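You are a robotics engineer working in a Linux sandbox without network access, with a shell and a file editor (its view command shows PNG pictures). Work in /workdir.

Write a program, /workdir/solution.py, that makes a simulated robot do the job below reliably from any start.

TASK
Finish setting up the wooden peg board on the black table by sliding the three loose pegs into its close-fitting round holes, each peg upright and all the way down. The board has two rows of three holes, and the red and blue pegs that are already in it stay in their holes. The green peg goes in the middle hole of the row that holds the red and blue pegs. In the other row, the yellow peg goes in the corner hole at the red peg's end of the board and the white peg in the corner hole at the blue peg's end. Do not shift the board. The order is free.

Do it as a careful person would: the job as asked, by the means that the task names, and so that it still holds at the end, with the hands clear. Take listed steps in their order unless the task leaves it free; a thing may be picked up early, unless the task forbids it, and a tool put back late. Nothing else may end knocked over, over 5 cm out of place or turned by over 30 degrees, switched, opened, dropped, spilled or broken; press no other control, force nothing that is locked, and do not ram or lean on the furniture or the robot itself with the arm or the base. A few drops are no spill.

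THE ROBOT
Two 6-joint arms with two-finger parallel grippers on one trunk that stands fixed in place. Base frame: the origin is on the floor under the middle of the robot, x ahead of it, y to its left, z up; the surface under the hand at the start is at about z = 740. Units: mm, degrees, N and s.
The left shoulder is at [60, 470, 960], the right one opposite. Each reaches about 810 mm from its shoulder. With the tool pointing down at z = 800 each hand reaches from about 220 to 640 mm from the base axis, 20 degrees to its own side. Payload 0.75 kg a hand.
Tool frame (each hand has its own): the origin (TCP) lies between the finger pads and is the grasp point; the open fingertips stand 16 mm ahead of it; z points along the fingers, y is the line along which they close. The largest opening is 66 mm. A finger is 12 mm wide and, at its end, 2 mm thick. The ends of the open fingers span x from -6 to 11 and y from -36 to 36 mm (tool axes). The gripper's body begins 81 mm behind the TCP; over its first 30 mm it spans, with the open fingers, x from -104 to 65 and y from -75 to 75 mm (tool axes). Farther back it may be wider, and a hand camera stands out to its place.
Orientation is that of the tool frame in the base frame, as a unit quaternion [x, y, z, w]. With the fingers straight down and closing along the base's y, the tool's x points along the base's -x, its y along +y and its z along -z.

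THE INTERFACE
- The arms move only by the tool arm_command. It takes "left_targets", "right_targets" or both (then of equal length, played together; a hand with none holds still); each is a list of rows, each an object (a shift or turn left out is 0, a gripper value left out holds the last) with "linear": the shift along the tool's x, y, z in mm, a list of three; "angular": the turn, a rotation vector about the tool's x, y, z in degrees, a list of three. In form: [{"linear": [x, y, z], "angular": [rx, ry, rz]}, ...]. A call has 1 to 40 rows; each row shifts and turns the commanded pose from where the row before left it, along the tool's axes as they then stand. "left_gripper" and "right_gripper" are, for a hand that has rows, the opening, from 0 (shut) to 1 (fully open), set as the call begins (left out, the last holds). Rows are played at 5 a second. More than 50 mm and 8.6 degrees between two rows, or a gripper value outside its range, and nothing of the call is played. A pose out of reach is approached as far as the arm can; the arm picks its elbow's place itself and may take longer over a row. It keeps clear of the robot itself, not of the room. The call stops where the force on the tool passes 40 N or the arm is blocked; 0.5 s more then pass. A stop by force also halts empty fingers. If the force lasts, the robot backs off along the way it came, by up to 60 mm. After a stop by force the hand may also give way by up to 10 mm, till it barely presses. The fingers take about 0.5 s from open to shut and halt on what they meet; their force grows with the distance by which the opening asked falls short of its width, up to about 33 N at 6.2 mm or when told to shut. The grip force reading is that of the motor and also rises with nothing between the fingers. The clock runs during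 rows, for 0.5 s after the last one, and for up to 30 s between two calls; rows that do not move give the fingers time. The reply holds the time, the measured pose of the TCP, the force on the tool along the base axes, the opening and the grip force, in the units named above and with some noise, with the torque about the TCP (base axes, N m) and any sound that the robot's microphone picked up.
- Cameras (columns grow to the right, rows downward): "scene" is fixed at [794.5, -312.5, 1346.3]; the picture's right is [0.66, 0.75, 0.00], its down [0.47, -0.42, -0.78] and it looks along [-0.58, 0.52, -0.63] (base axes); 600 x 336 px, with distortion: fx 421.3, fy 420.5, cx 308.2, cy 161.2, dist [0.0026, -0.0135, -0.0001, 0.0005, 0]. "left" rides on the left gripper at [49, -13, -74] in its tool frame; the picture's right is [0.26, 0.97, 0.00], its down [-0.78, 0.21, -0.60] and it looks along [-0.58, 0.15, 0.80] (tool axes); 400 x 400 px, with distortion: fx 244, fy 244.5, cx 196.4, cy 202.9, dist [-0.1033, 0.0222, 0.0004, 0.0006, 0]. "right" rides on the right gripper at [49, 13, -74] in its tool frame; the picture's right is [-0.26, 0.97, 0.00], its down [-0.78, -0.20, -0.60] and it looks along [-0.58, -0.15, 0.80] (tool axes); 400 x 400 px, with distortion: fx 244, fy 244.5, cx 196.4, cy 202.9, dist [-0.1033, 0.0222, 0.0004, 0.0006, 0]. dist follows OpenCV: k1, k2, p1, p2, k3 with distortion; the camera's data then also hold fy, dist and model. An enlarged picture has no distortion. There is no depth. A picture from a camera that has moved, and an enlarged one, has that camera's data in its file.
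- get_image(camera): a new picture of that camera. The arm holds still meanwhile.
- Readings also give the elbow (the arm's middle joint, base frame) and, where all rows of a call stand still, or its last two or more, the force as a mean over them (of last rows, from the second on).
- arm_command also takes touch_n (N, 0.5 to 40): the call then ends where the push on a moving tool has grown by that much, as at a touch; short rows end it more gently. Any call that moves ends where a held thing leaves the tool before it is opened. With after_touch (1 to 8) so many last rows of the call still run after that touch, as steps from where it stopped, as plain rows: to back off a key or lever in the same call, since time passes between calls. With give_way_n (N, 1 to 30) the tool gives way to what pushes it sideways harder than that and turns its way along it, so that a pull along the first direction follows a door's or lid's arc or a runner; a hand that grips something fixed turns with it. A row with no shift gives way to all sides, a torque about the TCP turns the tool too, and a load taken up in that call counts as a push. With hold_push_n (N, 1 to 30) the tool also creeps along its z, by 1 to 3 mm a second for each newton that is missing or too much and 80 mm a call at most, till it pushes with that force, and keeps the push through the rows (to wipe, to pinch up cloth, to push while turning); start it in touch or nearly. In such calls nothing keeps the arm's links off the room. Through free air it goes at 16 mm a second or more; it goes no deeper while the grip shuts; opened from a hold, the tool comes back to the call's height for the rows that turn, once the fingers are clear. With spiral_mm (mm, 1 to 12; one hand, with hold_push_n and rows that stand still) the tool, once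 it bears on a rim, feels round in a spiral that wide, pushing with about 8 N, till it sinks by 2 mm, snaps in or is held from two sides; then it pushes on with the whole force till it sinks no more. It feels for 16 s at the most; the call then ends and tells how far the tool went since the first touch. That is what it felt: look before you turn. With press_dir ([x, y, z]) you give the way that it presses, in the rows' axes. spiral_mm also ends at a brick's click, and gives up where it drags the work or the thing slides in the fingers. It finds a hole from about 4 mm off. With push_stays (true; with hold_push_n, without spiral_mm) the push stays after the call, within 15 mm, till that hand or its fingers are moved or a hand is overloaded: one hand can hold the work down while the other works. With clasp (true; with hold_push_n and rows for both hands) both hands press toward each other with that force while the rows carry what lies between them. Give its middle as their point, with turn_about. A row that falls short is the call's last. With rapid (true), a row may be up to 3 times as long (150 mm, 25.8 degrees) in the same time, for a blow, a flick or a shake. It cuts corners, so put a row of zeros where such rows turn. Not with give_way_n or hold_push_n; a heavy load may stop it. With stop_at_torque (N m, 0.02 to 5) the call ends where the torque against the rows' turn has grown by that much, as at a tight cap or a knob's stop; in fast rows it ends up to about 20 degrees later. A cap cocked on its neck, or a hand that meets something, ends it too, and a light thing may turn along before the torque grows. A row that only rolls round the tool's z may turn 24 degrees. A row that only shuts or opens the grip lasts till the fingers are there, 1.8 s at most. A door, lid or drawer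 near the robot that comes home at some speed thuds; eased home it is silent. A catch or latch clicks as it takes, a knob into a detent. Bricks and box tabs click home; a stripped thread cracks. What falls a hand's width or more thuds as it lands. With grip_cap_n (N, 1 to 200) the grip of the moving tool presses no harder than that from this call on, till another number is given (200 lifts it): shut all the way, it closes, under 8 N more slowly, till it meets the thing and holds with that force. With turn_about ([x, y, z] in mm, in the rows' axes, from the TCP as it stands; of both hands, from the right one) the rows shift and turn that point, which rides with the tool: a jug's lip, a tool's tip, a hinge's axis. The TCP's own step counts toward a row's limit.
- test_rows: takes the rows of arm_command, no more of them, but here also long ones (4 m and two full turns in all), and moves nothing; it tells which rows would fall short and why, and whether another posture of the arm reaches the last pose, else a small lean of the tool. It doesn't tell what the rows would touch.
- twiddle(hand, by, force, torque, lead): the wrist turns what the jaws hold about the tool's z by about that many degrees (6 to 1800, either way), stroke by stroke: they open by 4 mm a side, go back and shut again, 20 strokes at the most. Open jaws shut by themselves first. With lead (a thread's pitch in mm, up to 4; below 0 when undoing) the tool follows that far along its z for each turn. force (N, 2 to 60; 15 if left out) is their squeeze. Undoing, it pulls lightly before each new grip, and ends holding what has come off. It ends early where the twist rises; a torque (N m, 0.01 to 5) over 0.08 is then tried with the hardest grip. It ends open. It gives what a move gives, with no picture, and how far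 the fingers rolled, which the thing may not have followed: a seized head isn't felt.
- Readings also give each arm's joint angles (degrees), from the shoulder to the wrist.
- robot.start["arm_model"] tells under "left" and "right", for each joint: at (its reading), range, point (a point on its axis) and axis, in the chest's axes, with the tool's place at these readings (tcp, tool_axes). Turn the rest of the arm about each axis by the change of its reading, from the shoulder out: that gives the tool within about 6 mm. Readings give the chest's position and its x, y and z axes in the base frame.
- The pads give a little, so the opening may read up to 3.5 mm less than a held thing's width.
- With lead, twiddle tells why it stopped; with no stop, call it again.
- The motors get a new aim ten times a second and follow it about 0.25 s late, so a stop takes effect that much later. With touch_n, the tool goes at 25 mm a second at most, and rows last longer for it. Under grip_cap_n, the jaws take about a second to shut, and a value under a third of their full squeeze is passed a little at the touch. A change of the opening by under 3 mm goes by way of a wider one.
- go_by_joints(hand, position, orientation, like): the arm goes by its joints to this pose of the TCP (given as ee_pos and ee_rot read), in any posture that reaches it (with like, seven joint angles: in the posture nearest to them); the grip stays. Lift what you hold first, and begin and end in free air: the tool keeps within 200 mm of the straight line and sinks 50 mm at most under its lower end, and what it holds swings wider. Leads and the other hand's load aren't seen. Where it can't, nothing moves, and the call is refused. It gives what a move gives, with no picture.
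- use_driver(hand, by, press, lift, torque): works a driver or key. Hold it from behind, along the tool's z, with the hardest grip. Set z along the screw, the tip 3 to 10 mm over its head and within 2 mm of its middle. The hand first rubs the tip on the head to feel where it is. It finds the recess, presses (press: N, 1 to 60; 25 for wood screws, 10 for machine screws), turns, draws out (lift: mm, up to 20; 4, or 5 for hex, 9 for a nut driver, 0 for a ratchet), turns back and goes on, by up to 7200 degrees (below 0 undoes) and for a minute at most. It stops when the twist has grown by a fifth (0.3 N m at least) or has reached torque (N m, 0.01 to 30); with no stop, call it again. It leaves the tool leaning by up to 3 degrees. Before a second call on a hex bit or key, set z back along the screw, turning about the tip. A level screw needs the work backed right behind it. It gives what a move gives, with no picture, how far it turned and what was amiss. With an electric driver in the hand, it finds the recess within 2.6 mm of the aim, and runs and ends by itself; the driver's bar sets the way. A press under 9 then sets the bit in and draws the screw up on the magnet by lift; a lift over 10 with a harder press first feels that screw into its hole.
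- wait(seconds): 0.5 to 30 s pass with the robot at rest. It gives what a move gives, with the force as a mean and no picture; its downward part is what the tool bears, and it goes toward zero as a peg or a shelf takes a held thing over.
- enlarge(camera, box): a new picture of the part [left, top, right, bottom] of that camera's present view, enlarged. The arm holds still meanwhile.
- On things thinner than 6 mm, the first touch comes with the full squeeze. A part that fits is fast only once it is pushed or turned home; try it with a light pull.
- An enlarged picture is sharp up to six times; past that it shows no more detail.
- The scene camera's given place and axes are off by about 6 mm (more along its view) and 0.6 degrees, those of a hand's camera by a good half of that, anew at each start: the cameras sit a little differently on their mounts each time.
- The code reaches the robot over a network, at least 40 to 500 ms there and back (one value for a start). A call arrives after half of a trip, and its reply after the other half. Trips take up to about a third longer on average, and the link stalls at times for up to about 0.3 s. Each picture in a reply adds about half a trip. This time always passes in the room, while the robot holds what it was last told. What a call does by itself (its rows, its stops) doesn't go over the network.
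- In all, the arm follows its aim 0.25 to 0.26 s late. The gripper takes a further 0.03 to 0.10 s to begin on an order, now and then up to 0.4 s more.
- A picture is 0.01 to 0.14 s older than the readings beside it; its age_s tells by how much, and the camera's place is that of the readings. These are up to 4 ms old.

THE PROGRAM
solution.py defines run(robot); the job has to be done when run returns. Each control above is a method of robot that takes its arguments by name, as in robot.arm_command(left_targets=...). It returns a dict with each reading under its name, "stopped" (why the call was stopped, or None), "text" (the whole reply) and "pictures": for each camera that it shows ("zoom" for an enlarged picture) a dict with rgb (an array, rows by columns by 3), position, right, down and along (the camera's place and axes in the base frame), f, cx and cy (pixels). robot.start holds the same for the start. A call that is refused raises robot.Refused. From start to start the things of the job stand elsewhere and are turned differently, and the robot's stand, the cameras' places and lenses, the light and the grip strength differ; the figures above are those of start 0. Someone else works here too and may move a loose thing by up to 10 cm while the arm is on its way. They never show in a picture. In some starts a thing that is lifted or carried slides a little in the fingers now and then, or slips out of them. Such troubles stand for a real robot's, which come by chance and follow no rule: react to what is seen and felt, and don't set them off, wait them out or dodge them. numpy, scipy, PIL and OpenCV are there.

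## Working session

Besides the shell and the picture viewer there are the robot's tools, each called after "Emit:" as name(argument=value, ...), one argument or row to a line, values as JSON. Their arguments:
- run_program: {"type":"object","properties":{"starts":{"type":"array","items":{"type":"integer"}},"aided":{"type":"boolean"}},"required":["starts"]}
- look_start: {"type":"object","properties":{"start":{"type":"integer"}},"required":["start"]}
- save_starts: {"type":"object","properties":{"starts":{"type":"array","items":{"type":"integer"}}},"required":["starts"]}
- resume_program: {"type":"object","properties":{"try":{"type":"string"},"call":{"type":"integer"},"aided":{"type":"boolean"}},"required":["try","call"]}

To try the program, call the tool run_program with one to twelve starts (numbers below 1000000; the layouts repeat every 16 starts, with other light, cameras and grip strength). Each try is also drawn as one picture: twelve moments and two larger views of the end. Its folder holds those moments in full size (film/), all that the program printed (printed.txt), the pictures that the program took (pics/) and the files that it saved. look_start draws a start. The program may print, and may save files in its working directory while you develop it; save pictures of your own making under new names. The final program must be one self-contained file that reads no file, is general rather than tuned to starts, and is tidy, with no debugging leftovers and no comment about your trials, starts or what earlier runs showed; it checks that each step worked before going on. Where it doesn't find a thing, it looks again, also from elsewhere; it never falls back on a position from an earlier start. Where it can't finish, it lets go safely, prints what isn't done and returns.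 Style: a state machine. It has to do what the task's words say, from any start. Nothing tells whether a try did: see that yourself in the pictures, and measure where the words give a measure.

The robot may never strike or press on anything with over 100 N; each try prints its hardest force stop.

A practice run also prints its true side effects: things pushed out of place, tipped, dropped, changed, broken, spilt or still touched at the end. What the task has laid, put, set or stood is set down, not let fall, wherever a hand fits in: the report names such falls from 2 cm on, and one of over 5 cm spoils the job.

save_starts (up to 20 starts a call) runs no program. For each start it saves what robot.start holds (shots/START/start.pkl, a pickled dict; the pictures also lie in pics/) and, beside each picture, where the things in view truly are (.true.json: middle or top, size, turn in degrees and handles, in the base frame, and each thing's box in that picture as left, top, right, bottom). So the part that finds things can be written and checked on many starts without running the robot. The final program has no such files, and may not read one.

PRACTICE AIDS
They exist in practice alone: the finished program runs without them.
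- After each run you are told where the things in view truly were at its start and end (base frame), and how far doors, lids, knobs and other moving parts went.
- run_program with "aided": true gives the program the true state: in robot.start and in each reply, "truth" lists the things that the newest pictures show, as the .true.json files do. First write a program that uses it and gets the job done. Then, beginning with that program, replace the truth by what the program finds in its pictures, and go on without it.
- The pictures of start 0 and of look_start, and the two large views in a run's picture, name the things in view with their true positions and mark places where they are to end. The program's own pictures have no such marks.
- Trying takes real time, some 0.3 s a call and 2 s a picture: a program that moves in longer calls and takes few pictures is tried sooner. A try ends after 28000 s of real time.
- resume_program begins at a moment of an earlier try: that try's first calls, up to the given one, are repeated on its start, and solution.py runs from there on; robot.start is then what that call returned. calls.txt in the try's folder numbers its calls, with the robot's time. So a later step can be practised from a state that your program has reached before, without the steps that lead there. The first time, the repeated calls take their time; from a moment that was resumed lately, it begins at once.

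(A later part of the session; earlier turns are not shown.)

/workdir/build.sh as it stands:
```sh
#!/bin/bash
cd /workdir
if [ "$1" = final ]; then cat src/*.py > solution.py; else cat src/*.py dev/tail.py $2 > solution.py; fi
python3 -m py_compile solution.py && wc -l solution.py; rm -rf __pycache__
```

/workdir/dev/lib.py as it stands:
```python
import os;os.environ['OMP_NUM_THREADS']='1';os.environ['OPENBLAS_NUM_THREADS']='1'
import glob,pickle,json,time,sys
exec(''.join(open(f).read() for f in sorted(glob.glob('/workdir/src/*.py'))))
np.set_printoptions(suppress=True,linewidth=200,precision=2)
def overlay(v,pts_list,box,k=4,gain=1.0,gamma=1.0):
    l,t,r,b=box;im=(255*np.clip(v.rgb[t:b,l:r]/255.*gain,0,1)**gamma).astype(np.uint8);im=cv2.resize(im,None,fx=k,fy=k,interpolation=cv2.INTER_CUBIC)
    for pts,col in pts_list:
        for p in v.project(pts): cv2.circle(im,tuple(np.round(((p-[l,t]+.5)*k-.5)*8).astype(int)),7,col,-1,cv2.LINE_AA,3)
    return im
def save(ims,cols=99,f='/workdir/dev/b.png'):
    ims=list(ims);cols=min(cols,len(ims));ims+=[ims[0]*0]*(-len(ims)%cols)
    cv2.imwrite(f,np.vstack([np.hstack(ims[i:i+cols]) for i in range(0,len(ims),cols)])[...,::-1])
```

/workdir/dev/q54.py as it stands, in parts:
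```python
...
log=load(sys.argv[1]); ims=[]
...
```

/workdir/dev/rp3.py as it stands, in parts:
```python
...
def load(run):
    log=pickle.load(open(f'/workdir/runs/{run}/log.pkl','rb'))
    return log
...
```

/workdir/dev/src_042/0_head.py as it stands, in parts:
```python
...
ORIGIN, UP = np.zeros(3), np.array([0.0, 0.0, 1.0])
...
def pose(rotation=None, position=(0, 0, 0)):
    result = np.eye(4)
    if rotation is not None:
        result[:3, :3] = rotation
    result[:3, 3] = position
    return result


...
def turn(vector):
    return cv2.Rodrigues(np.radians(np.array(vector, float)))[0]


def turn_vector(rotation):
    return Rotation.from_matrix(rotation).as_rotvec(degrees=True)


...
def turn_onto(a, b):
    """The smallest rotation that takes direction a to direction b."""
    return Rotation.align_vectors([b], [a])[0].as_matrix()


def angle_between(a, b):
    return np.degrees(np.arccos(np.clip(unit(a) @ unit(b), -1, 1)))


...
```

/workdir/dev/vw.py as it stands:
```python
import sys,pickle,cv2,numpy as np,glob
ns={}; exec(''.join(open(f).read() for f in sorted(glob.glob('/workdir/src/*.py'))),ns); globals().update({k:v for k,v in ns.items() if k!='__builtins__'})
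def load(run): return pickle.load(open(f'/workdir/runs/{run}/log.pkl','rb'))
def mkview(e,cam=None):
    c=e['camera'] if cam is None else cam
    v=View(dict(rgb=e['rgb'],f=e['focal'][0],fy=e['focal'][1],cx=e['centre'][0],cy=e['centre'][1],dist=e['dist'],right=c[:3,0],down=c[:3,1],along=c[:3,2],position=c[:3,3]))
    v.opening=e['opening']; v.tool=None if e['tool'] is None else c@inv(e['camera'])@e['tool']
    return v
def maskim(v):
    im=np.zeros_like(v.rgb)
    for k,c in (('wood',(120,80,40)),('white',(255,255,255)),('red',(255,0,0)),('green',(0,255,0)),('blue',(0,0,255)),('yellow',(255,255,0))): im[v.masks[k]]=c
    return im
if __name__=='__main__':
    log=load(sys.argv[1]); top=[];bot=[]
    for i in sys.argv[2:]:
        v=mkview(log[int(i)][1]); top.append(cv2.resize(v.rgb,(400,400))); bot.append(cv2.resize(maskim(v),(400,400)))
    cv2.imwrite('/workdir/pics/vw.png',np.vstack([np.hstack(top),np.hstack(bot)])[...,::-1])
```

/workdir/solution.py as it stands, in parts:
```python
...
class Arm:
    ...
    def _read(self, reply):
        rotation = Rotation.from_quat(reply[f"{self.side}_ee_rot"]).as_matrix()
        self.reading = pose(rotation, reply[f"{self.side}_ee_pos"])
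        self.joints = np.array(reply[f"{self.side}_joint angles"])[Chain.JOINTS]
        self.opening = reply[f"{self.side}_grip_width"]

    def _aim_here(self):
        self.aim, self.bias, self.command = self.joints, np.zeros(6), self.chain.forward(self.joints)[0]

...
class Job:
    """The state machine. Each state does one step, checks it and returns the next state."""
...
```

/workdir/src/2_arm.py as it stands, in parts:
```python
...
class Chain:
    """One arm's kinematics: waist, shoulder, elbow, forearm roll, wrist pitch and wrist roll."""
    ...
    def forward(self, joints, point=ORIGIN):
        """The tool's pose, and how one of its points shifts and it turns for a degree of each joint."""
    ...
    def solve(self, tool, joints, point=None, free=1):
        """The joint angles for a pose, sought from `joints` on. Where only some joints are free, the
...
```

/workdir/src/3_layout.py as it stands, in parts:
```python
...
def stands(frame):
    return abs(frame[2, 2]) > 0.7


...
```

Emit:
run_program(
  starts=[30,41,42,43],
)

```text
start 30: the program ran to its end; ended at 252 s after 145 calls; force stops 0; side effects: none; picture: runs/043_start30/film.png
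truly, at the start (base frame, mm): wooden peg middle [511.0, -33.0, 770.0], turned 154.0 degrees; back middle hole top [385.0, 50.0, 746.0], turned -90.0 degrees; wooden peg middle [381.0, 180.0, 770.0], turned -90.0 degrees; front left hole top [337.0, 98.0, 746.0], turned -90.0 degrees; wooden peg middle [328.0, -84.0, 770.0], turned -139.0 degrees; front right hole top [337.0, 2.0, 746.0], turned -90.0 degrees; wooden peg middle [385.0, 2.0, 776.0], turned -90.0 degrees; wooden peg middle [385.0, 98.0, 776.0], turned -90.0 degrees; peg board middle [361.0, 50.0, 753.0], turned -90.0 degrees; tumbler middle [595.0, 130.0, 786.0], turned -90.0 degrees; lid middle [730.0, 130.0, 900.0], turned -60.0 degrees; travel mug middle [730.0, 130.0, 816.0], turned -60.0 degrees
truly, at the end (base frame, mm): wooden peg middle [385.0, 49.0, 776.0], turned -147.0 degrees; back middle hole top [385.0, 50.0, 746.0], turned -90.0 degrees; wooden peg middle [337.0, 98.0, 776.0], turned -105.0 degrees; front left hole top [337.0, 98.0, 746.0], turned -90.0 degrees; wooden peg middle [337.0, 2.0, 776.0], turned -149.0 degrees; front right hole top [337.0, 2.0, 746.0], turned -90.0 degrees; foam ball middle [626.0, -401.0, 772.0], turned -87.0 degrees; foam ball middle [658.0, -592.0, 773.0], turned -75.0 degrees; wooden peg middle [385.0, 98.0, 776.0], turned -90.0 degrees; second target rod middle [702.0, -396.0, 774.0], turned to 0.0 degrees (shut 0.0, open 8.0)
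truly, parts that move: second target rod turns from 0 (shut) to 8 (open) degrees: 0 at the start, 0 to 0 on the way, 0 at the end; first target rod turns from 0 (shut) to 8 (open) degrees: -0 at the start, -0 to -0 on the way, -0 at the end
A step was cut short: test drop
A step was cut short: test drop
SiAGL!!R iAGLcaeIR iAGL!!R iAGLcaeIR iiAGLcaeIR iF | calls 145 pics 49 t 252 real 149

start 41: the program ran to its end; ended at 353 s after 179 calls; force stops 0; side effects: none; picture: runs/043_start41/film.png
truly, at the start (base frame, mm): wooden peg middle [459.0, -62.0, 770.0], turned -177.0 degrees; back middle hole top [354.0, 38.0, 746.0], turned -90.0 degrees; wooden peg middle [350.0, 168.0, 770.0], turned -90.0 degrees; front left hole top [306.0, 86.0, 746.0], turned -90.0 degrees; wooden peg middle [326.0, -206.0, 770.0], turned -60.0 degrees; front right hole top [306.0, -10.0, 746.0], turned -90.0 degrees; wooden peg middle [354.0, 86.0, 776.0], turned -90.0 degrees; wooden peg middle [354.0, -10.0, 776.0], turned -90.0 degrees; peg board middle [330.0, 38.0, 753.0], turned -90.0 degrees; tumbler middle [595.0, 80.0, 786.0], turned -90.0 degrees; lid middle [730.0, 80.0, 900.0], turned -60.0 degrees; travel mug middle [730.0, 80.0, 816.0], turned -60.0 degrees; spare ball middle [690.0, 443.0, 775.0], turned -90.0 degrees
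truly, at the end (base frame, mm): wooden peg middle [354.0, 38.0, 776.0], turned 160.0 degrees; back middle hole top [354.0, 38.0, 746.0], turned -90.0 degrees; wooden peg middle [306.0, 86.0, 776.0], turned -94.0 degrees; front left hole top [306.0, 86.0, 746.0], turned -90.0 degrees; wooden peg middle [306.0, -10.0, 776.0], turned -60.0 degrees; front right hole top [306.0, -10.0, 746.0], turned -90.0 degrees; foam ball middle [626.0, -451.0, 772.0], turned -87.0 degrees; wooden peg middle [354.0, 86.0, 776.0], turned -90.0 degrees; second target rod middle [702.0, -446.0, 774.0], turned to 0.0 degrees (shut 0.0, open 8.0); foam ball middle [658.0, -642.0, 773.0], turned -75.0 degrees
truly, parts that move: second target rod turns from 0 (shut) to 8 (open) degrees: 0 at the start, 0 to 0 on the way, 0 at the end; first target rod turns from 0 (shut) to 8 (open) degrees: -0 at the start, -0 to -0 on the way, -0 at the end
A step was cut short: test drop
A step was cut short: test drop
SiAGL!!R iAAGLTDR iAGLcaeIR iAGL!!R iAGLcaeIR iiAGLcaeIR iF | calls 179 pics 62 t 353 real 197

start 42: the program ran to its end; ended at 292 s after 140 calls; force stops 0; side effects: none; picture: runs/043_start42/film.png
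truly, at the start (base frame, mm): wooden peg middle [429.0, -125.0, 770.0], turned 82.0 degrees; back middle hole top [363.0, 0.0, 746.0], turned -90.0 degrees; wooden peg middle [359.0, 130.0, 770.0], turned -90.0 degrees; front left hole top [315.0, 48.0, 746.0], turned -90.0 degrees; wooden peg middle [283.0, -153.0, 770.0], turned 180.0 degrees; front right hole top [315.0, -48.0, 746.0], turned -90.0 degrees; wooden peg middle [363.0, 48.0, 776.0], turned -90.0 degrees; wooden peg middle [363.0, -48.0, 776.0], turned -90.0 degrees; peg board middle [339.0, 0.0, 753.0], turned -90.0 degrees; tumbler middle [545.0, 80.0, 786.0], turned -90.0 degrees; lid middle [680.0, 80.0, 900.0], turned -60.0 degrees; travel mug middle [680.0, 80.0, 816.0], turned -60.0 degrees
truly, at the end (base frame, mm): wooden peg middle [363.0, 1.0, 776.0], turned 90.0 degrees; back middle hole top [363.0, 1.0, 746.0], turned -90.0 degrees; wooden peg middle [315.0, 49.0, 776.0], turned -100.0 degrees; front left hole top [315.0, 49.0, 746.0], turned -90.0 degrees; wooden peg middle [315.0, -47.0, 776.0], turned -156.0 degrees; front right hole top [315.0, -47.0, 746.0], turned -90.0 degrees; foam ball middle [576.0, -451.0, 772.0], turned -87.0 degrees; spare ball middle [640.0, 443.0, 775.0], turned -90.0 degrees; spare ball middle [634.0, 516.0, 775.0], turned -90.0 degrees; second target rod middle [652.0, -446.0, 774.0], turned to 0.0 degrees (shut 0.0, open 8.0); foam ball middle [608.0, -642.0, 773.0], turned -75.0 degrees; spare ball middle [703.0, 513.0, 775.0], turned -90.0 degrees; fifth target rod middle [667.0, -627.0, 774.0], turned to 0.0 degrees (shut 0.0, open 8.0); ball tray middle [700.0, 480.0, 757.0], turned -88.0 degrees
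truly, parts that move: second target rod turns from 0 (shut) to 8 (open) degrees: 0 at the start, 0 to 0 on the way, 0 at the end; fifth target rod turns from 0 (shut) to 8 (open) degrees: 0 at the start, 0 to 0 on the way, 0 at the end; first target rod turns from 0 (shut) to 8 (open) degrees: -0 at the start, -0 to -0 on the way, -0 at the end
A step was cut short: test drop
A step was cut short: test drop
SiAGL!!R iAGLcaeIR iAGL!!R iAGLcaeIR iiAGLcaeIR iF | calls 140 pics 49 t 292 real 159

start 43: the program ran to its end; ended at 476 s after 244 calls; force stops 0; side effects: none; picture: runs/043_start43/film.png
truly, at the start (base frame, mm): wooden peg middle [543.0, -182.0, 770.0], turned 10.0 degrees; back middle hole top [450.0, 0.0, 746.0], turned -90.0 degrees; wooden peg middle [446.0, 130.0, 770.0], turned -90.0 degrees; front left hole top [402.0, 48.0, 746.0], turned -90.0 degrees; wooden peg middle [421.0, -143.0, 770.0], turned 154.0 degrees; front right hole top [402.0, -48.0, 746.0], turned -90.0 degrees; wooden peg middle [450.0, -48.0, 776.0], turned -90.0 degrees; peg board middle [426.0, 0.0, 753.0], turned -90.0 degrees; wooden peg middle [450.0, 48.0, 776.0], turned -90.0 degrees; tumbler middle [595.0, 80.0, 786.0], turned -90.0 degrees; foam ball middle [626.0, -451.0, 772.0], turned -87.0 degrees
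truly, at the end (base frame, mm): wooden peg middle [450.0, 1.0, 776.0], turned -31.0 degrees; back middle hole top [450.0, 0.0, 746.0], turned -90.0 degrees; wooden peg middle [403.0, 48.0, 776.0], turned -98.0 degrees; front left hole top [402.0, 48.0, 746.0], turned -90.0 degrees; wooden peg middle [402.0, -48.0, 776.0], turned -5.0 degrees; front right hole top [402.0, -48.0, 746.0], turned -90.0 degrees; foam ball middle [626.0, -451.0, 772.0], turned -87.0 degrees; second target rod middle [702.0, -446.0, 774.0], turned to 0.0 degrees (shut 0.0, open 8.0); foam ball middle [658.0, -642.0, 773.0], turned -75.0 degrees
truly, parts that move: second target rod turns from 0 (shut) to 8 (open) degrees: 0 at the start, 0 to 0 on the way, 0 at the end; first target rod turns from 0 (shut) to 8 (open) degrees: -0 at the start, -0 to -0 on the way, -0 at the end
A step was cut short: test drop
A step was cut short: test drop
SiAGL!!R iAGLTDR iAGLTDR iAGLTDR iAGLcaeIR iAGL!!R iAGLTDR iAGLcaeIR iiAGLcaeIR iF | calls 244 pics 84 t 476 real 278
```

```bash
cd /workdir; head -20 dev/rp0.py; ls runs | grep -i resum; sed -n 100,125p runs/042_start30/calls.txt | cut -c1-140; sed -n 160,172p runs/042_start30/trace.txt | cut -c1-160
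```

```text
exec(open('/workdir/dev/lib.py').read())
class R:
    start=pickle.load(open('shots/0/start.pkl','rb'))
    def get_image(s,camera):
        j=json.load(open(s.f+'.json'));j={k:(np.array(v) if isinstance(v,list) else v) for k,v in j.items()};j['rgb']=cv2.imread(s.f+'.png')[...,::-1].copy();return {'pictures':{camera:j}}
r=R();j=Job(r);a=j.arm=j.arms[1];j.colour='green'
print(a.mount[:3,3],a.stated_mount[:3,3])
j.layout.board=Board(pose(position=[424,50,766]),1)
for f in sorted(glob.glob('runs/005_start0/pics/*_right.png'))[1:14]:
    r.f=f[:-4];n=int(f.split('/')[-1][:3]);a.opening=66 if n<15 else 42 if n<30 else 17
    v=a.look();t=a.as_read(v.tool)
    print(n,'tcp',t[:3,3],'z',t[:3,2],'spare %.0f'%a.chain.spare_reach(t),a.chain.posture(t))
    if n<15: print(j.see_board(v),j.layout.board.frame[:3,3],turn_vector(a.twist[:3,:3]),a.rise)
    elif n<30:
        fr=j.see_peg(v,pose(position=[518,-67,740]),n>20);print('  peg',fr[:3,3]);j.grip=inv(v.tool)@fr
    else:
        ok=j.watch();print('  ',j.grip[:3,3],'lean %.1f'%angle_between(j.grip[:3,2],-UP),j.board_seen,j.layout.board.frame[:3,3],turn_vector(a.twist[:3,:3]),round(a.rise,1),'foot-mouth',(a.corrected(t)@j.grip)[:3,3]-j.layout.board.mouth('green'),np.degrees((a.corrected(t)@j.grip)[:2,2]))
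100 197.6 s arm_command
101 201.0 s arm_command
102 201.1 s get_image
103 204.1 s arm_command
104 204.2 s get_image
105 206.9 s arm_command
106 206.9 s get_image
107 208.8 s arm_command
108 211.8 s arm_command
109 211.9 s get_image
110 213.7 s arm_command
111 214.9 s arm_command
112 216.5 s arm_command
113 218.1 s arm_command
114 220.3 s arm_command
115 221.9 s arm_command
116 225.7 s arm_command
117 225.8 s get_image
118 226.1 s get_image
119 229.9 s arm_command
120 238.5 s arm_command
121 240.1 s arm_command
122 240.2 s get_image
123 243.5 s arm_command
124 243.6 s get_image
125 247.5 s arm_command
[212]       ~ slide want [ 0.   0.  42.4] err [-0.   0.5  0.8]  b -0.0 -0.1 -0.1 0.0 -0.2 0.1 tr 1.04 F3
[212]     fit_peg v257 white [325.2 -71.8 784.6] d[-0.4  0.6  0. ] ax[-0.1 -1.6] ag 0.87
[212]     fit_peg v257 white [325.2 -71.8 784.6] d[-0.4  0.6  0. ] ax[-0.1 -1.6] ag 0.87
[212] decide white right tcp [325.7 -73.8 834.1] w 17.7 grip [ 7.7  0.7 48.6] 9.6
[216] DROPPED at [351.5 -51.7 796.8]
[216] recover white right tcp [331.3 -60.3 840.9] w 0.0 grip [ 7.7  0.7 48.6] 9.6
[216] release white right tcp [331.3 -60.3 840.9] w 0.0 grip [ 7.7  0.7 48.6] 9.6
[220]       ~ travel want [ 0.   0.  38.7] err [-1.2  1.6 -0.4] [-0.1 -0.2 -0.3] b -0.0 -0.0 -0.2 0.0 -0.2 0.1 tr 1.02 F2
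[220] inspect white right tcp [329.6 -60.  879.6] w 30.9 grip [ 7.7  0.7 48.6] 9.6
[226]       ~ travel want [72.3 35.5 66.5] err [-0.6  0.2 -0.2] [ 0.2 -0.1  0.1] b -0.0 0.0 -0.3 0.0 -0.1 0.0 tr 1.03 F2
[226]     fit_board v270 [361.4  60.1 766.1] n[-0.1 -0. ] yaw 3.3 ag 0.99
[226]     fit_peg v270 green [385.2  60.8 745.9] d[ 0.1 -0.6 -0.1] ax[-0.4  0.5] ag 0.71
[226]     fit_peg v270 green [386.5  64.  757.6] d[ 1.4  2.6 11.6] ax[-7.2 -7.7] ag 0.58
```

View /workdir/runs/043_start43/film.png

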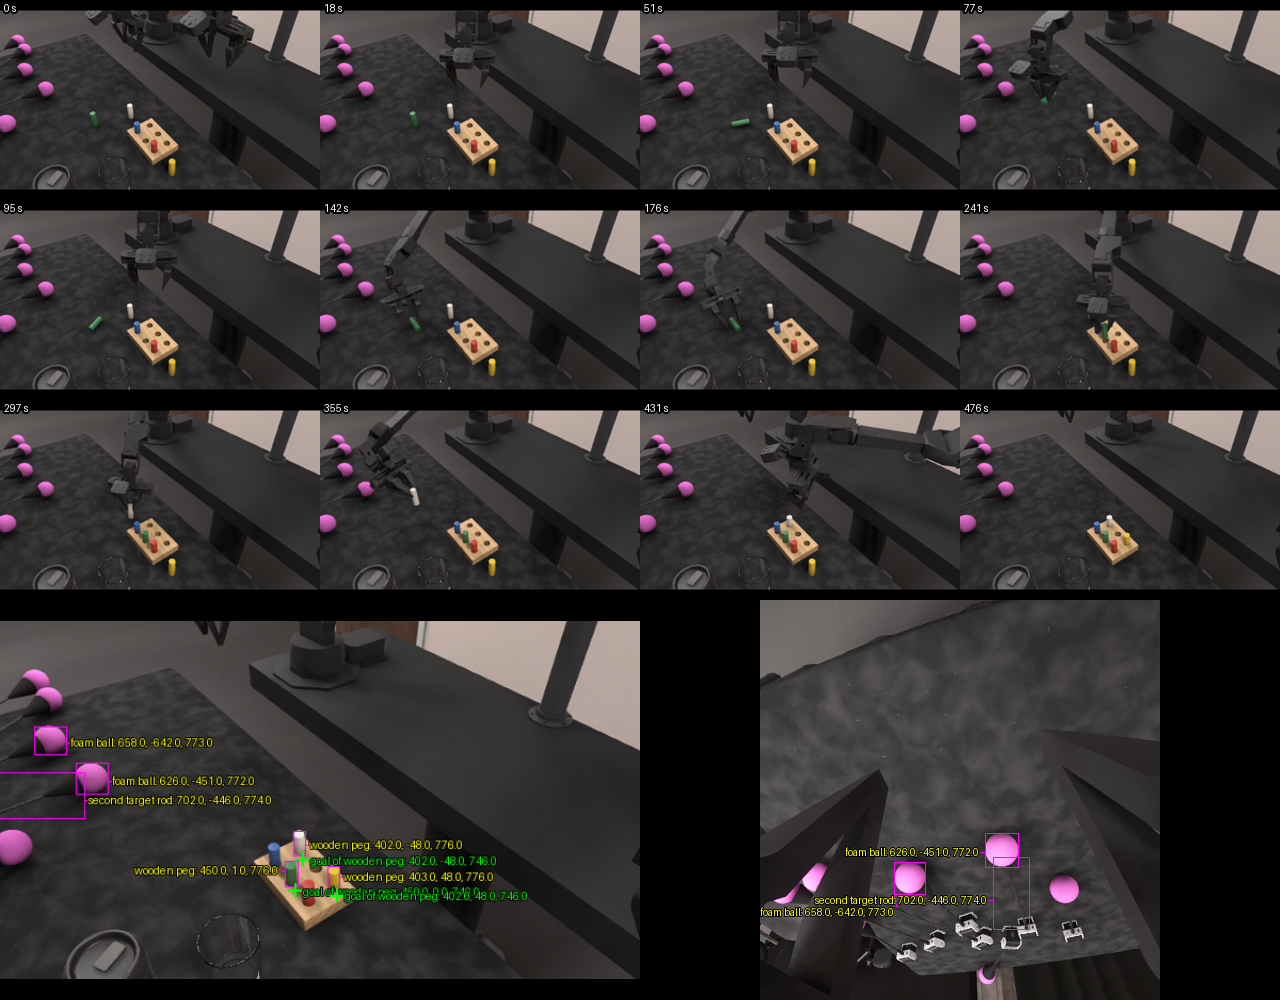

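```bash
cd /workdir; cat > dev/mk_resume.py <<'E'
import sys,pickle,base64,zlib
st=pickle.load(open(f'/workdir/runs/{sys.argv[1]}/log.pkl','rb'))[0][1]
st={k:v for k,v in st.items()}; st['pictures']={k:v for k,v in st['pictures'].items() if k!='scene'}
b=base64.b64encode(zlib.compress(pickle.dumps(st))).decode()
open('/workdir/dev/x_resume.py','w').write(f'''
import base64 as _b6, zlib as _zl
_ST = _pk.loads(_zl.decompress(_b6.b64decode("{b}")))
_init = Job.__init__
def _rinit(self, robot):
    now = robot.start; robot.start = _ST
    _init(self, robot)
    for arm in self.arms: arm._read(now); arm._aim_here()
    self.spots = [np.array(p, float) for p in {sys.argv[2]}]
Job.__init__ = _rinit
''')
E
python3 dev/mk_resume.py 042_start30 "[[511,-33,770],[328,-84,770]]"; ./build.sh dev dev/x_resume.py; ls -la solution.py
```

```text
1568 solution.py
-rw-r--r-- 1 agent agent 722113 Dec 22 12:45 solution.py
```

Emit:
resume_program(
  try="042_start30",
  call=116,
)

```text
start 30: the program ran to its end; ended at 542 s after 156 calls; force stops 1, the hardest at 49 N; side effects: none; picture: runs/044_start30/film.png
truly, at the start (base frame, mm): wooden peg middle [511.0, -33.0, 770.0], turned 154.0 degrees; back middle hole top [385.0, 50.0, 746.0], turned -90.0 degrees; wooden peg middle [381.0, 180.0, 770.0], turned -90.0 degrees; front left hole top [337.0, 98.0, 746.0], turned -90.0 degrees; wooden peg middle [328.0, -84.0, 770.0], turned -139.0 degrees; front right hole top [337.0, 2.0, 746.0], turned -90.0 degrees; wooden peg middle [385.0, 2.0, 776.0], turned -90.0 degrees; wooden peg middle [385.0, 98.0, 776.0], turned -90.0 degrees; peg board middle [361.0, 50.0, 753.0], turned -90.0 degrees; tumbler middle [595.0, 130.0, 786.0], turned -90.0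 degrees; lid middle [730.0, 130.0, 900.0], turned -60.0 degrees; travel mug middle [730.0, 130.0, 816.0], turned -60.0 degrees
truly, at the end (base frame, mm): wooden peg middle [384.0, 50.0, 776.0], turned 29.0 degrees; back middle hole top [385.0, 50.0, 746.0], turned -90.0 degrees; wooden peg middle [337.0, 98.0, 776.0], turned -104.0 degrees; front left hole top [337.0, 98.0, 746.0], turned -90.0 degrees; wooden peg middle [337.0, 2.0, 776.0], turned -65.0 degrees; front right hole top [337.0, 2.0, 746.0], turned -90.0 degrees; foam ball middle [626.0, -401.0, 772.0], turned -87.0 degrees; wooden peg middle [385.0, 98.0, 776.0], turned -90.0 degrees; foam ball middle [658.0, -592.0, 773.0], turned -75.0 degrees; second target rod middle [702.0, -396.0, 774.0], turned to 0.0 degrees (shut 0.0, open 8.0)
truly, parts that move: second target rod turns from 0 (shut) to 8 (open) degrees: 0 at the start, 0 to 0 on the way, 0 at the end; first target rod turns from 0 (shut) to 8 (open) degrees: -0 at the start, -0 to -0 on the way, -0 at the end
A step was cut short: stopped in row 4 (right hand): the force on the tool passed its limit at 49 N (the readings are from after the stop); the commanded pose is now the measured one
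SiiAG!!R iAGLTDR iAAGLTDR iAGLcaeIR iiAGLcaeIR iF | calls 156 pics 54 t 542 real 175
```

```bash
cd /workdir; n=$(grep -n "STOPPED" runs/044_start30/trace.txt | head -1 | cut -d: -f1); sed -n "$((n-18)),$((n+36))p" runs/044_start30/trace.txt | cut -c1-190; python3 - <<'E'
import pickle,numpy as np
L=pickle.load(open('/workdir/runs/044_start30/log.pkl','rb'))
C=[d for k,d in L if k=='call']
i=[j for j,c in enumerate(C) if c['rep'].get('stopped')][0]
for c in C[i-5:i+2]:
    r=c['rep']; print(c['n'],c['name'],c['state'],r.get('right_ee_pos'),r.get('right_ft_force'),r.get('right_ft_torque'),r.get('right_joint angles'))
E
cat dev/q54.py
```

```text
[254]       ~ travel want [-322.5  206.3   53.4] err [-0.1 -0.8  2.3] [ 0.1  0.5 -0. ] b 0.0 0.3 -0.3 0.0 -0.1 0.1 tr 1.19 F2
[261]       ~ travel want [ 41.5 459.  -55.2] err [-1.2 -1.2 -2.7] [ 0.5 -0.  -0. ] b -0.0 0.3 -0.3 0.1 -0.0 -0.1 tr 1.05 F18
[261]     fit_board v31 [380.2  46.8 759.7] n[-6.2  3.6] yaw 3.5 ag 1.00
[261]     fit_peg v31 green [384.2  60.1 745.6] d[ 0.1  0.5 -0.4] ax[-0.1 -0.2] ag 0.70
[261]     fit_peg v31 green [385.6  62.1 757.7] d[ 1.5  2.5 11.7] ax[-6.7 -8. ] ag 0.53
[261]     find_board v36 [372.2  45.2 766. ]
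[261] choose white right tcp [337.4   8.3 950.3] w 66.1 grip [39.2 -0.  27.8] 65.0
[261]     loose {'white': ([340.0, -124.0, 750.0], 'LYING'), 'yellow': ([381.0, 186.0, 770.0], 'up')} ['green']
[261] approach white right tcp [337.4   8.3 950.3] w 66.1 grip [39.2 -0.  27.8] 65.0
[274]       ~ travel want [-177.1  -86.2  -88.5] err [-1.5 -0.3 -1.7] [ 0.2 -0.   0.3] b -0.0 0.2 -0.4 0.3 -0.0 -0.2 tr 1.06 F9
[274]     fit_peg v43 white [ 355.  -101.4  741.8] d[ 7.1 -6.1 -7.7] ax[-17.8 -54.5] ag 0.47
[274]     fit_peg v43 white [ 333.1 -168.4  741.1] d[-1.3  2.  -8.4] ax[17.8 54.5] ag 0.93
[277]       ~ travel want [ 15.6   1.8 -61.3] err [-1.  -0.3 -2.7] [ 0.5 -0.3 -0.3] b 0.0 0.0 -0.3 0.5 -0.0 -0.4 tr 0.96 F3
[277]     fit_peg v49 white [ 346.8 -105.7  742.9] d[-2.8  5.  -2.6] ax[-19.5 -53.9] ag 0.19
[277]     fit_peg v49 white [ 319.2 -159.2  741.2] d[-2.2  2.6 -8.3] ax[17.3 54.6] ag 0.94
[280]       ~ travel want [ 16.8  26.8 -42.6] err [-0.1 -4.8  5.1] [-0.3  0.1  0.5] b 0.3 0.4 -0.5 0.6 -0.2 -0.4 tr 1.12 F22
[280]     fit_peg v55 white [332.1 -96.1 743.4] d[-3.4  5.4 -2.1] ax[-15.9 -55. ] ag 1.00
[280] grasp white right tcp [ 326.7 -150.5  759.2] w 40.5 grip [39.2 -0.  27.8] 65.0
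[282] STOPPED 26 stopped in row 4 (right hand): the force on the tool passed its limit at 49 N (the readings are from after the stop); the commanded pose is now the measured one
[282] recover white right tcp [ 327.2 -148.8  759.4] w 42.9 grip [39.2 -0.  27.8] 65.0
[282] release white right tcp [ 327.2 -148.8  759.4] w 42.9 grip [39.2 -0.  27.8] 65.0
[288]       ~ travel want [  0.    0.  119.3] err [ 1.3 -0.2  7. ] [-0.6  0.8 -0.4] b -0.0 0.4 0.1 0.1 -0.1 0.1 tr 0.94 F5
[288] inspect white right tcp [ 327.1 -147.7  887. ] w 54.9 grip [39.2 -0.  27.8] 65.0
[299]       ~ travel want [134.1  98.4  58.7] err [-0.6  0.4  4.2] [ 0.1  0.6 -0.1] b -0.1 0.6 0.1 0.3 -0.2 0.0 tr 1.02 F13
[299]     fit_board v66 [361.9  60.5 769.9] n[-0.4 -0.2] yaw 3.2 ag 0.98
[299]     fit_peg v66 green [384.7  61.5 745.5] d[ 0.1  0.4 -0.5] ax[-0.  -0.1] ag 0.68
[299]     fit_peg v66 green [386.1  63.4 757.6] d[ 1.6  2.3 11.6] ax[-7.3 -7.4] ag 0.55
[299]     find_board v71 [360.4  56.8 766. ]
[299] choose white right tcp [336.8  18.1 946.4] w 65.9 grip [39.2 -0.  27.8] 65.0
[299]     loose {'white': ([343.0, -120.0, 750.0], 'LYING'), 'yellow': ([381.0, 189.0, 770.0], 'up')} ['green']
[299] approach white right tcp [336.8  18.1 946.4] w 65.9 grip [42.4 -0.  17.6] 80.0
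[306]       ~ travel want [-83.8 -64.2 -73.6] err [-1.  -2.8  1.5] [-0.   0.1 -0. ] b -0.0 0.8 -0.0 0.4 -0.2 0.1 tr 1.09 F10
[306]     fit_peg v77 white [ 333.8 -157.8  752.8] d[-1.1 -8.4  3.3] ax[16.4 54.9] ag 1.00
[308]       ~ travel want [-16.7  -6.8 -62.6] err [ 0.8 -0.2  0.9] [-0.1  0.2  0.5] b 0.0 0.7 0.1 0.4 -0.3 -0.1 tr 1.07 F9
[308]     fit_peg v82 white [ 334.4 -154.2  751.7] d[-0.5  3.9 -0.8] ax[15.1 55.3] ag 1.00
[312]       ~ travel want [ -5.9  -0.6 -51. ] err [ 0.3 -0.3 -0.8] [-0.1  0.2  0.1] b 0.0 0.7 0.0 0.4 -0.1 -0.2 tr 1.08 F2
[312]     fit_peg v87 white [ 335.1 -151.6  751.2] d[ 0.5  2.7 -0.3] ax[14.4 55.4] ag 1.00
[312] grasp white right tcp [ 346.6 -111.   760.7] w 41.9 grip [42.4 -0.  17.6] 80.0
[315]       ~ trim want [2.  1.9 0. ] err [ 0.7 -0.  -0.2]  b 0.0 0.7 0.0 0.4 -0.1 -0.2 tr 1.08 F7
[316] lift white right tcp [ 347.1 -108.   760.7] w 18.0 grip [43.1 -0.1 16.9] 80.9
[320]       ~ slide want [ 0.   0.  42.7] err [-0.3  0.3 -0.3]  b 0.0 0.7 0.0 0.4 -0.1 -0.2 tr 1.08 F6
[320]     fit_peg v95 white [ 334.5 -151.6  793.9] d[0.6 0.3 0.9] ax[14.7 55.4] ag 0.99
[320]     fit_peg v95 white [ 334.5 -151.6  793.9] d[0.6 0.3 0.9] ax[14.7 55.4] ag 0.99
[320] decide white right tcp [ 347.3 -108.3  803.4] w 18.0 grip [42.8 -0.6 16. ] 82.2
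[320] swing white right tcp [ 347.3 -108.3  803.4] w 18.0 grip [42.8 -0.6 16. ] 82.2
[323]       ~ travel want [ 0.   0.  76.3] err [-0.6  0.1  0.7] [ 0.2  0.1 -0.1] b 0.0 0.8 -0.0 0.4 -0.1 -0.2 tr 1.06 F10
[326]       ~ travel want [20.8 35.9 -0.7] err [ 0.4 -1.2  0.4] [0.  0.1 0.2] b 0.0 0.8 0.0 0.5 -0.2 -0.3 tr 1.07 F1
[326]     fit_peg v103 white [ 313.  -110.2  870.5] d[-0.1  0.1  0.3] ax[28.9 49.5] ag 0.89
[326]     fit_peg v103 white [ 313.  -110.2  870.5] d[-0.1  0.1  0.3] ax[28.9 49.5] ag 0.89
[326] set_down white right tcp [336.8 -72.  880.4] w 18.0 grip [42.9 -0.4 15.7] 82.4
[330]       ~ travel want [  -0.3    1.  -106.2] err [ 0.5 -0.9  0.3] [-0.1  0.2  0.1] b 0.0 0.8 0.0 0.5 -0.2 -0.3 tr 1.08 F12
[330]     fit_peg v109 white [ 313.  -110.1  764.5] d[-0.   0.   0.1] ax[28.7 49.6] ag 0.94
[330]     fit_peg v109 white [ 313.  -110.1  764.5] d[-0.   0.   0.1] ax[28.7 49.6] ag 0.94
[332]       ~ slide want [  0.    0.  -15.4] err [-1.  -0.4  0.3]  b 0.0 0.8 0.0 0.6 -0.3 -0.3 tr 1.07 F6
[332] release white right tcp [336.2 -72.6 759.5] w 18.3 grip [42.9 -0.4 15.6] 82.5
21 get_image approach None None None None
22 arm_command approach [331.5, -177.7, 789.5] [0.3, -0.3, -3.2] [0.07, 0.18, 0.01] [36.9, 22.5, 0.0, 122.0, 47.3, 28.7, 98.2]
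23 get_image approach None None None None
24 arm_command approach [326.7, -150.5, 752.0] [-7.6, -15.1, 13.7] [-0.24, -0.28, -0.38] [40.8, 30.1, 0.0, 119.5, 58.1, 23.4, 90.8]
25 get_image approach None None None None
26 arm_command grasp [327.2, -148.8, 752.2] [-0.8, 1.1, 2.6] [0.03, -0.31, -0.16] [41.1, 30.0, 0.0, 119.5, 58.7, 23.0, 91.4]
27 arm_command release [326.1, -148.6, 753.5] [-1.5, -0.2, 2.8] [0.05, 0.33, 0.25] [41.1, 29.8, 0.0, 119.6, 58.9, 23.2, 91.1]
exec(open('/workdir/dev/vw.py').read().split("if __name__")[0])
np.set_printoptions(suppress=True,precision=2)
log=load(sys.argv[1]); ims=[]
stop=[i for i,(k,e) in enumerate(log) if k=='call' and e['rep'].get('stopped')][0]
ids=sorted({e['view'] for k,e in log[:stop] if k=='fit_peg' and e['state']=='approach'})[-2:]
print(log[stop][1]['rep']['text'][:900])
for i in ids:
    P=max((e for k,e in log if k=='fit_peg' and e['view']==i),key=lambda e:e['res'][1]); v=mkview(log[i][1],P['camera']); f=P['res'][0]
    im=cv2.resize(v.rgb,None,fx=2,fy=2,interpolation=cv2.INTER_CUBIC); print(i,'cam',v.camera[:3,3],v.camera[:3,2],'tool',v.tool[:3,3],v.tool[:3,2],'peg',middle(f))
    for p in v.project(apply(f,peg_edges(v,f,0)[0])): cv2.circle(im,tuple(((p+.5)*2-.5).round().astype(int).tolist()),1,(255,0,255),-1)
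    ims.append(im)
cv2.imwrite('/workdir/pics/vw.png',np.hstack(ims)[...,::-1])
```

```bash
cd /workdir; cat dev/lib.py | head -20; cat dev/vw.py | head -20; ls runs/*/log.pkl | wc -l; cat dev/an_t.py | head -30
```

```text
import os;os.environ['OMP_NUM_THREADS']='1';os.environ['OPENBLAS_NUM_THREADS']='1'
import glob,pickle,json,time,sys
exec(''.join(open(f).read() for f in sorted(glob.glob('/workdir/src/*.py'))))
np.set_printoptions(suppress=True,linewidth=200,precision=2)
def overlay(v,pts_list,box,k=4,gain=1.0,gamma=1.0):
    l,t,r,b=box;im=(255*np.clip(v.rgb[t:b,l:r]/255.*gain,0,1)**gamma).astype(np.uint8);im=cv2.resize(im,None,fx=k,fy=k,interpolation=cv2.INTER_CUBIC)
    for pts,col in pts_list:
        for p in v.project(pts): cv2.circle(im,tuple(np.round(((p-[l,t]+.5)*k-.5)*8).astype(int)),7,col,-1,cv2.LINE_AA,3)
    return im
def save(ims,cols=99,f='/workdir/dev/b.png'):
    ims=list(ims);cols=min(cols,len(ims));ims+=[ims[0]*0]*(-len(ims)%cols)
    cv2.imwrite(f,np.vstack([np.hstack(ims[i:i+cols]) for i in range(0,len(ims),cols)])[...,::-1])
import sys,pickle,cv2,numpy as np,glob
ns={}; exec(''.join(open(f).read() for f in sorted(glob.glob('/workdir/src/*.py'))),ns); globals().update({k:v for k,v in ns.items() if k!='__builtins__'})
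def load(run): return pickle.load(open(f'/workdir/runs/{run}/log.pkl','rb'))
def mkview(e,cam=None):
    c=e['camera'] if cam is None else cam
    v=View(dict(rgb=e['rgb'],f=e['focal'][0],fy=e['focal'][1],cx=e['centre'][0],cy=e['centre'][1],dist=e['dist'],right=c[:3,0],down=c[:3,1],along=c[:3,2],position=c[:3,3]))
    v.opening=e['opening']; v.tool=None if e['tool'] is None else c@inv(e['camera'])@e['tool']
    return v
def maskim(v):
    im=np.zeros_like(v.rgb)
    for k,c in (('wood',(120,80,40)),('white',(255,255,255)),('red',(255,0,0)),('green',(0,255,0)),('blue',(0,0,255)),('yellow',(255,255,0))): im[v.masks[k]]=c
    return im
if __name__=='__main__':
    log=load(sys.argv[1]); top=[];bot=[]
    for i in sys.argv[2:]:
        v=mkview(log[int(i)][1]); top.append(cv2.resize(v.rgb,(400,400))); bot.append(cv2.resize(maskim(v),(400,400)))
    cv2.imwrite('/workdir/pics/vw.png',np.vstack([np.hstack(top),np.hstack(bot)])[...,::-1])
140
exec(open('/workdir/dev/lib.py').read())
D={}
for run_ in sys.argv[1:]:
  for side in ('left','right'):
    s=int(run_.split('start')[-1]);log=pickle.load(open(f'runs/{run_}/log.pkl','rb'))
    st=[e for k,e in log if k=='start'];st=st[0] if st else pickle.load(open(f'shots/{s}/start.pkl','rb'))
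    ch=Chain(st,side)
    def rd(r):
        T=pose(Rotation.from_quat(r[side+'_ee_rot']).as_matrix(),r[side+'_ee_pos']);return T,np.array(r[side+'_joint angles'])[Chain.JOINTS]
    T,q=rd(st);aim=q.copy();C=ch.forward(aim)[0];E=[]
    for k,e in log:
        if k!='call' or not (side+'_targets' in e['kw']):continue
        q0=q;A=[aim]
        for r in e['kw'].get(side+'_targets',[]):
            C=C@pose(turn(r.get('angular',[0,0,0])),r['linear']);aim=ch.solve(C,aim);A.append(aim)
        T,q=rd(e['rep']);E.append(difference(T,ch.forward(q)[0]))
        if e['rep']['stopped']:aim=q.copy();C=T;continue
        if len(A)<5:continue
        v=A[-2]-A[-3]
        for j in range(6):
            if abs(v[j])>.15 and (q-q0)[j]*np.sign(v[j])>1:D.setdefault((j,int(np.sign(v[j]))),[]).append((abs(v[j]),(aim-q)[j]))
    if E:print(side,'model err',np.abs(E).max(0),np.std(E,0))
for k in sorted(D):
    a=np.array(D[k]);print(k,len(a),'lead mean %.2f sd %.2f'%(a[:,1].mean(),a[:,1].std()),' '.join('%.1f:%.2f'%tuple(x) for x in a[a[:,0].argsort()][::max(1,len(a)//10)]))
```

```bash
cd /workdir; cat > dev/q57.py <<'E'
exec(open('/workdir/dev/lib.py').read())
D=[]
for f in sorted(glob.glob('/workdir/runs/*/log.pkl')):
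    name=f.split('/')[-2]
    if int(name[:3])<17: continue
    try: log=pickle.load(open(f,'rb'))
    except Exception as ex: continue
    st=[e for k,e in log if k=='start']
    if not st: continue
    st=st[0]; last=dict(st); side=None; ch={s:Chain(st,s) for s in('left','right')}; best={}
    for k,e in log:
        if k=='call':
            if e['name']=='get_image': side=e['kw']['camera']
            elif 'left_ee_pos' in e['rep']: last=e['rep']
        if side in ch and (k=='fit_board' and e['res'][1]>.9 or k=='fit_peg' and e['state']=='approach' and e['res'][1]>.9):
            v=log[e['view']][1]
            if v['tool'] is None: continue
            tool=e['camera']@inv(v['camera'])@v['tool']
            fr=e['res'][0][1] if k=='fit_board' else e['res'][0]
            T=pose(Rotation.from_quat(last[side+'_ee_rot']).as_matrix(),last[side+'_ee_pos']); q=np.array(last[side+'_joint angles'])[Chain.JOINTS]
            best[(e['view'],k)]=dict(run=name,side=side,kind=k,state=e['state'],T=T,q=q,J=ch[side].forward(q)[1],seen=inv(tool)@fr,t=e['t'],colour=e['args'][0] if k=='fit_peg' else None)
    D+=best.values()
pickle.dump(D,open('/workdir/dev/tw.pkl','wb')); print(len(D),len({d['run'] for d in D}))
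E
python3 dev/q57.py; cat > dev/q58.py <<'E'
exec(open('/workdir/dev/lib.py').read())
from scipy.optimize import minimize
D=pickle.load(open('/workdir/dev/tw.pkl','rb')); G={}
for d in D:
    if not stands(d['T']@d['seen']): continue
    n=(d['T']@d['seen'])[:3,2]; y=turn_vector(turn_onto(n,UP))[:2]
    A=np.hstack([d['J'][3:],d['T'][:3,:3],np.eye(3)])[:2]
    G.setdefault((d['run'],d['side']),[]).append((y,A,d['kind']=='fit_peg',d['q']))
S=[(np.concatenate([r[0] for r in g]),np.vstack([r[1] for r in g]),np.repeat([r[2] for r in g],2)) for g in G.values()]
print('wrist roll spans',np.percentile([np.ptp([r[3][5] for r in g]) for g in G.values()],[10,50,90,100]))
def nll(p):
    s=np.exp(p); t=0
    for y,A,pg in S:
        K=(A*s[:12]**2)@A.T+np.diag(np.where(pg,s[13],s[12])**2); t+=.5*y@np.linalg.solve(K,y)+.5*np.linalg.slogdet(K)[1]
    return t
r=minimize(nll,np.zeros(14),method='L-BFGS-B',bounds=[(-4,3)]*14); print(np.exp(r.x),r.fun)
E
python3 dev/q58.py
```

```text
3368 104
wrist roll spans [ 3.6  12.3  53.52 81.3 ]
[1.   0.32 0.32 2.21 1.53 2.   0.52 0.72 0.05 0.38 0.85 1.   0.32 0.19] -3495.840701390495
```

```bash
cd /workdir; cat > dev/q59.py <<'E'
exec(open('/workdir/dev/lib.py').read())
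D=pickle.load(open('/workdir/dev/tw.pkl','rb')); last={}; E=[]; Z=[]
for d in D:
    key=(d['run'],d['side']); R=d['T'][:3,:3]; n=(d['T']@d['seen'])[:3,2]
    if key in last and (d['kind']=='fit_peg' or last[key]['state']=='inspect' and d['state']!='inspect'):
        b=last[key]; Rb=b['T'][:3,:3]; y=turn_vector(turn_onto((b['T']@b['seen'])[:3,2],UP))
        dj=np.linalg.solve(b['J'][3:5,3:5],y[:2])
        w=d['J'][3:,0]*(d['q'][0]-b['q'][0])
        P=[ORIGIN,R@Rb.T@y,y,turn(w)@y,d['J'][3:,3:5]@dj]
        st=stands(d['T']@d['seen'])
        e=[angle_between(turn(p)@n,UP) if st else abs(angle_between(turn(p)@n,UP)-90) for p in P]
        E.append(e+[abs(d['q'][5]-b['q'][5]),st,d['q'][4]])
E=np.array(E); print('none tool base waist joints')
for name,m in (('standing, roll<20',(E[:,6]==1)&(E[:,5]<20)),('standing, roll>20',(E[:,6]==1)&(E[:,5]>20)),('lying',E[:,6]==0)):
    print(name,m.sum(),'mean',E[m,:5].mean(0),'max',E[m,:5].max(0),'pitch',E[m,7].min())
E
python3 dev/q59.py
```

```text
none tool base waist jointsTraceback (most recent call last):
  File "/workdir/dev/q59.py", line 14, in <module>
    for name,m in (('standing, roll<20',(E[:,6]==1)&(E[:,5]<20)),('standing, roll>20',(E[:,6]==1)&(E[:,5]>20)),('lying',E[:,6]==0)):
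                                         ~^^^^^
IndexError: too many indices for array: array is 1-dimensional, but 2 were indexed
```

```bash
cd /workdir; sed -i "s/^E=np.array(E);/    if d['kind']=='fit_board': last[key]=d\nE=np.array(E);/" dev/q59.py; python3 dev/q59.py
```

```text
none tool base waist joints
standing, roll<20 1168 mean [2.3  0.61 0.76 0.59 0.53] max [7.39 2.54 2.72 2.61 2.5 ] pitch 20.0
standing, roll>20 84 mean [2.94 1.89 0.97 0.89 0.83] max [7.1  4.83 2.09 1.93 1.93] pitch 22.0
lying 75 mean [1.56 1.04 1.55 2.02 0.98] max [4.06 2.95 5.7  5.03 3.64] pitch 18.4
```

```bash
cd /workdir; rm dev/x_resume.py; ./build.sh final; awk 'length>120' solution.py; grep -n "_say\|pickle\|open(" solution.py; python3 -m pyflakes solution.py 2>&1 | head; cp -r src dev/src_final3; cp solution.py dev/solution_final3.py
```

```text
1482 solution.py
python3.13: No module named pyflakes
```

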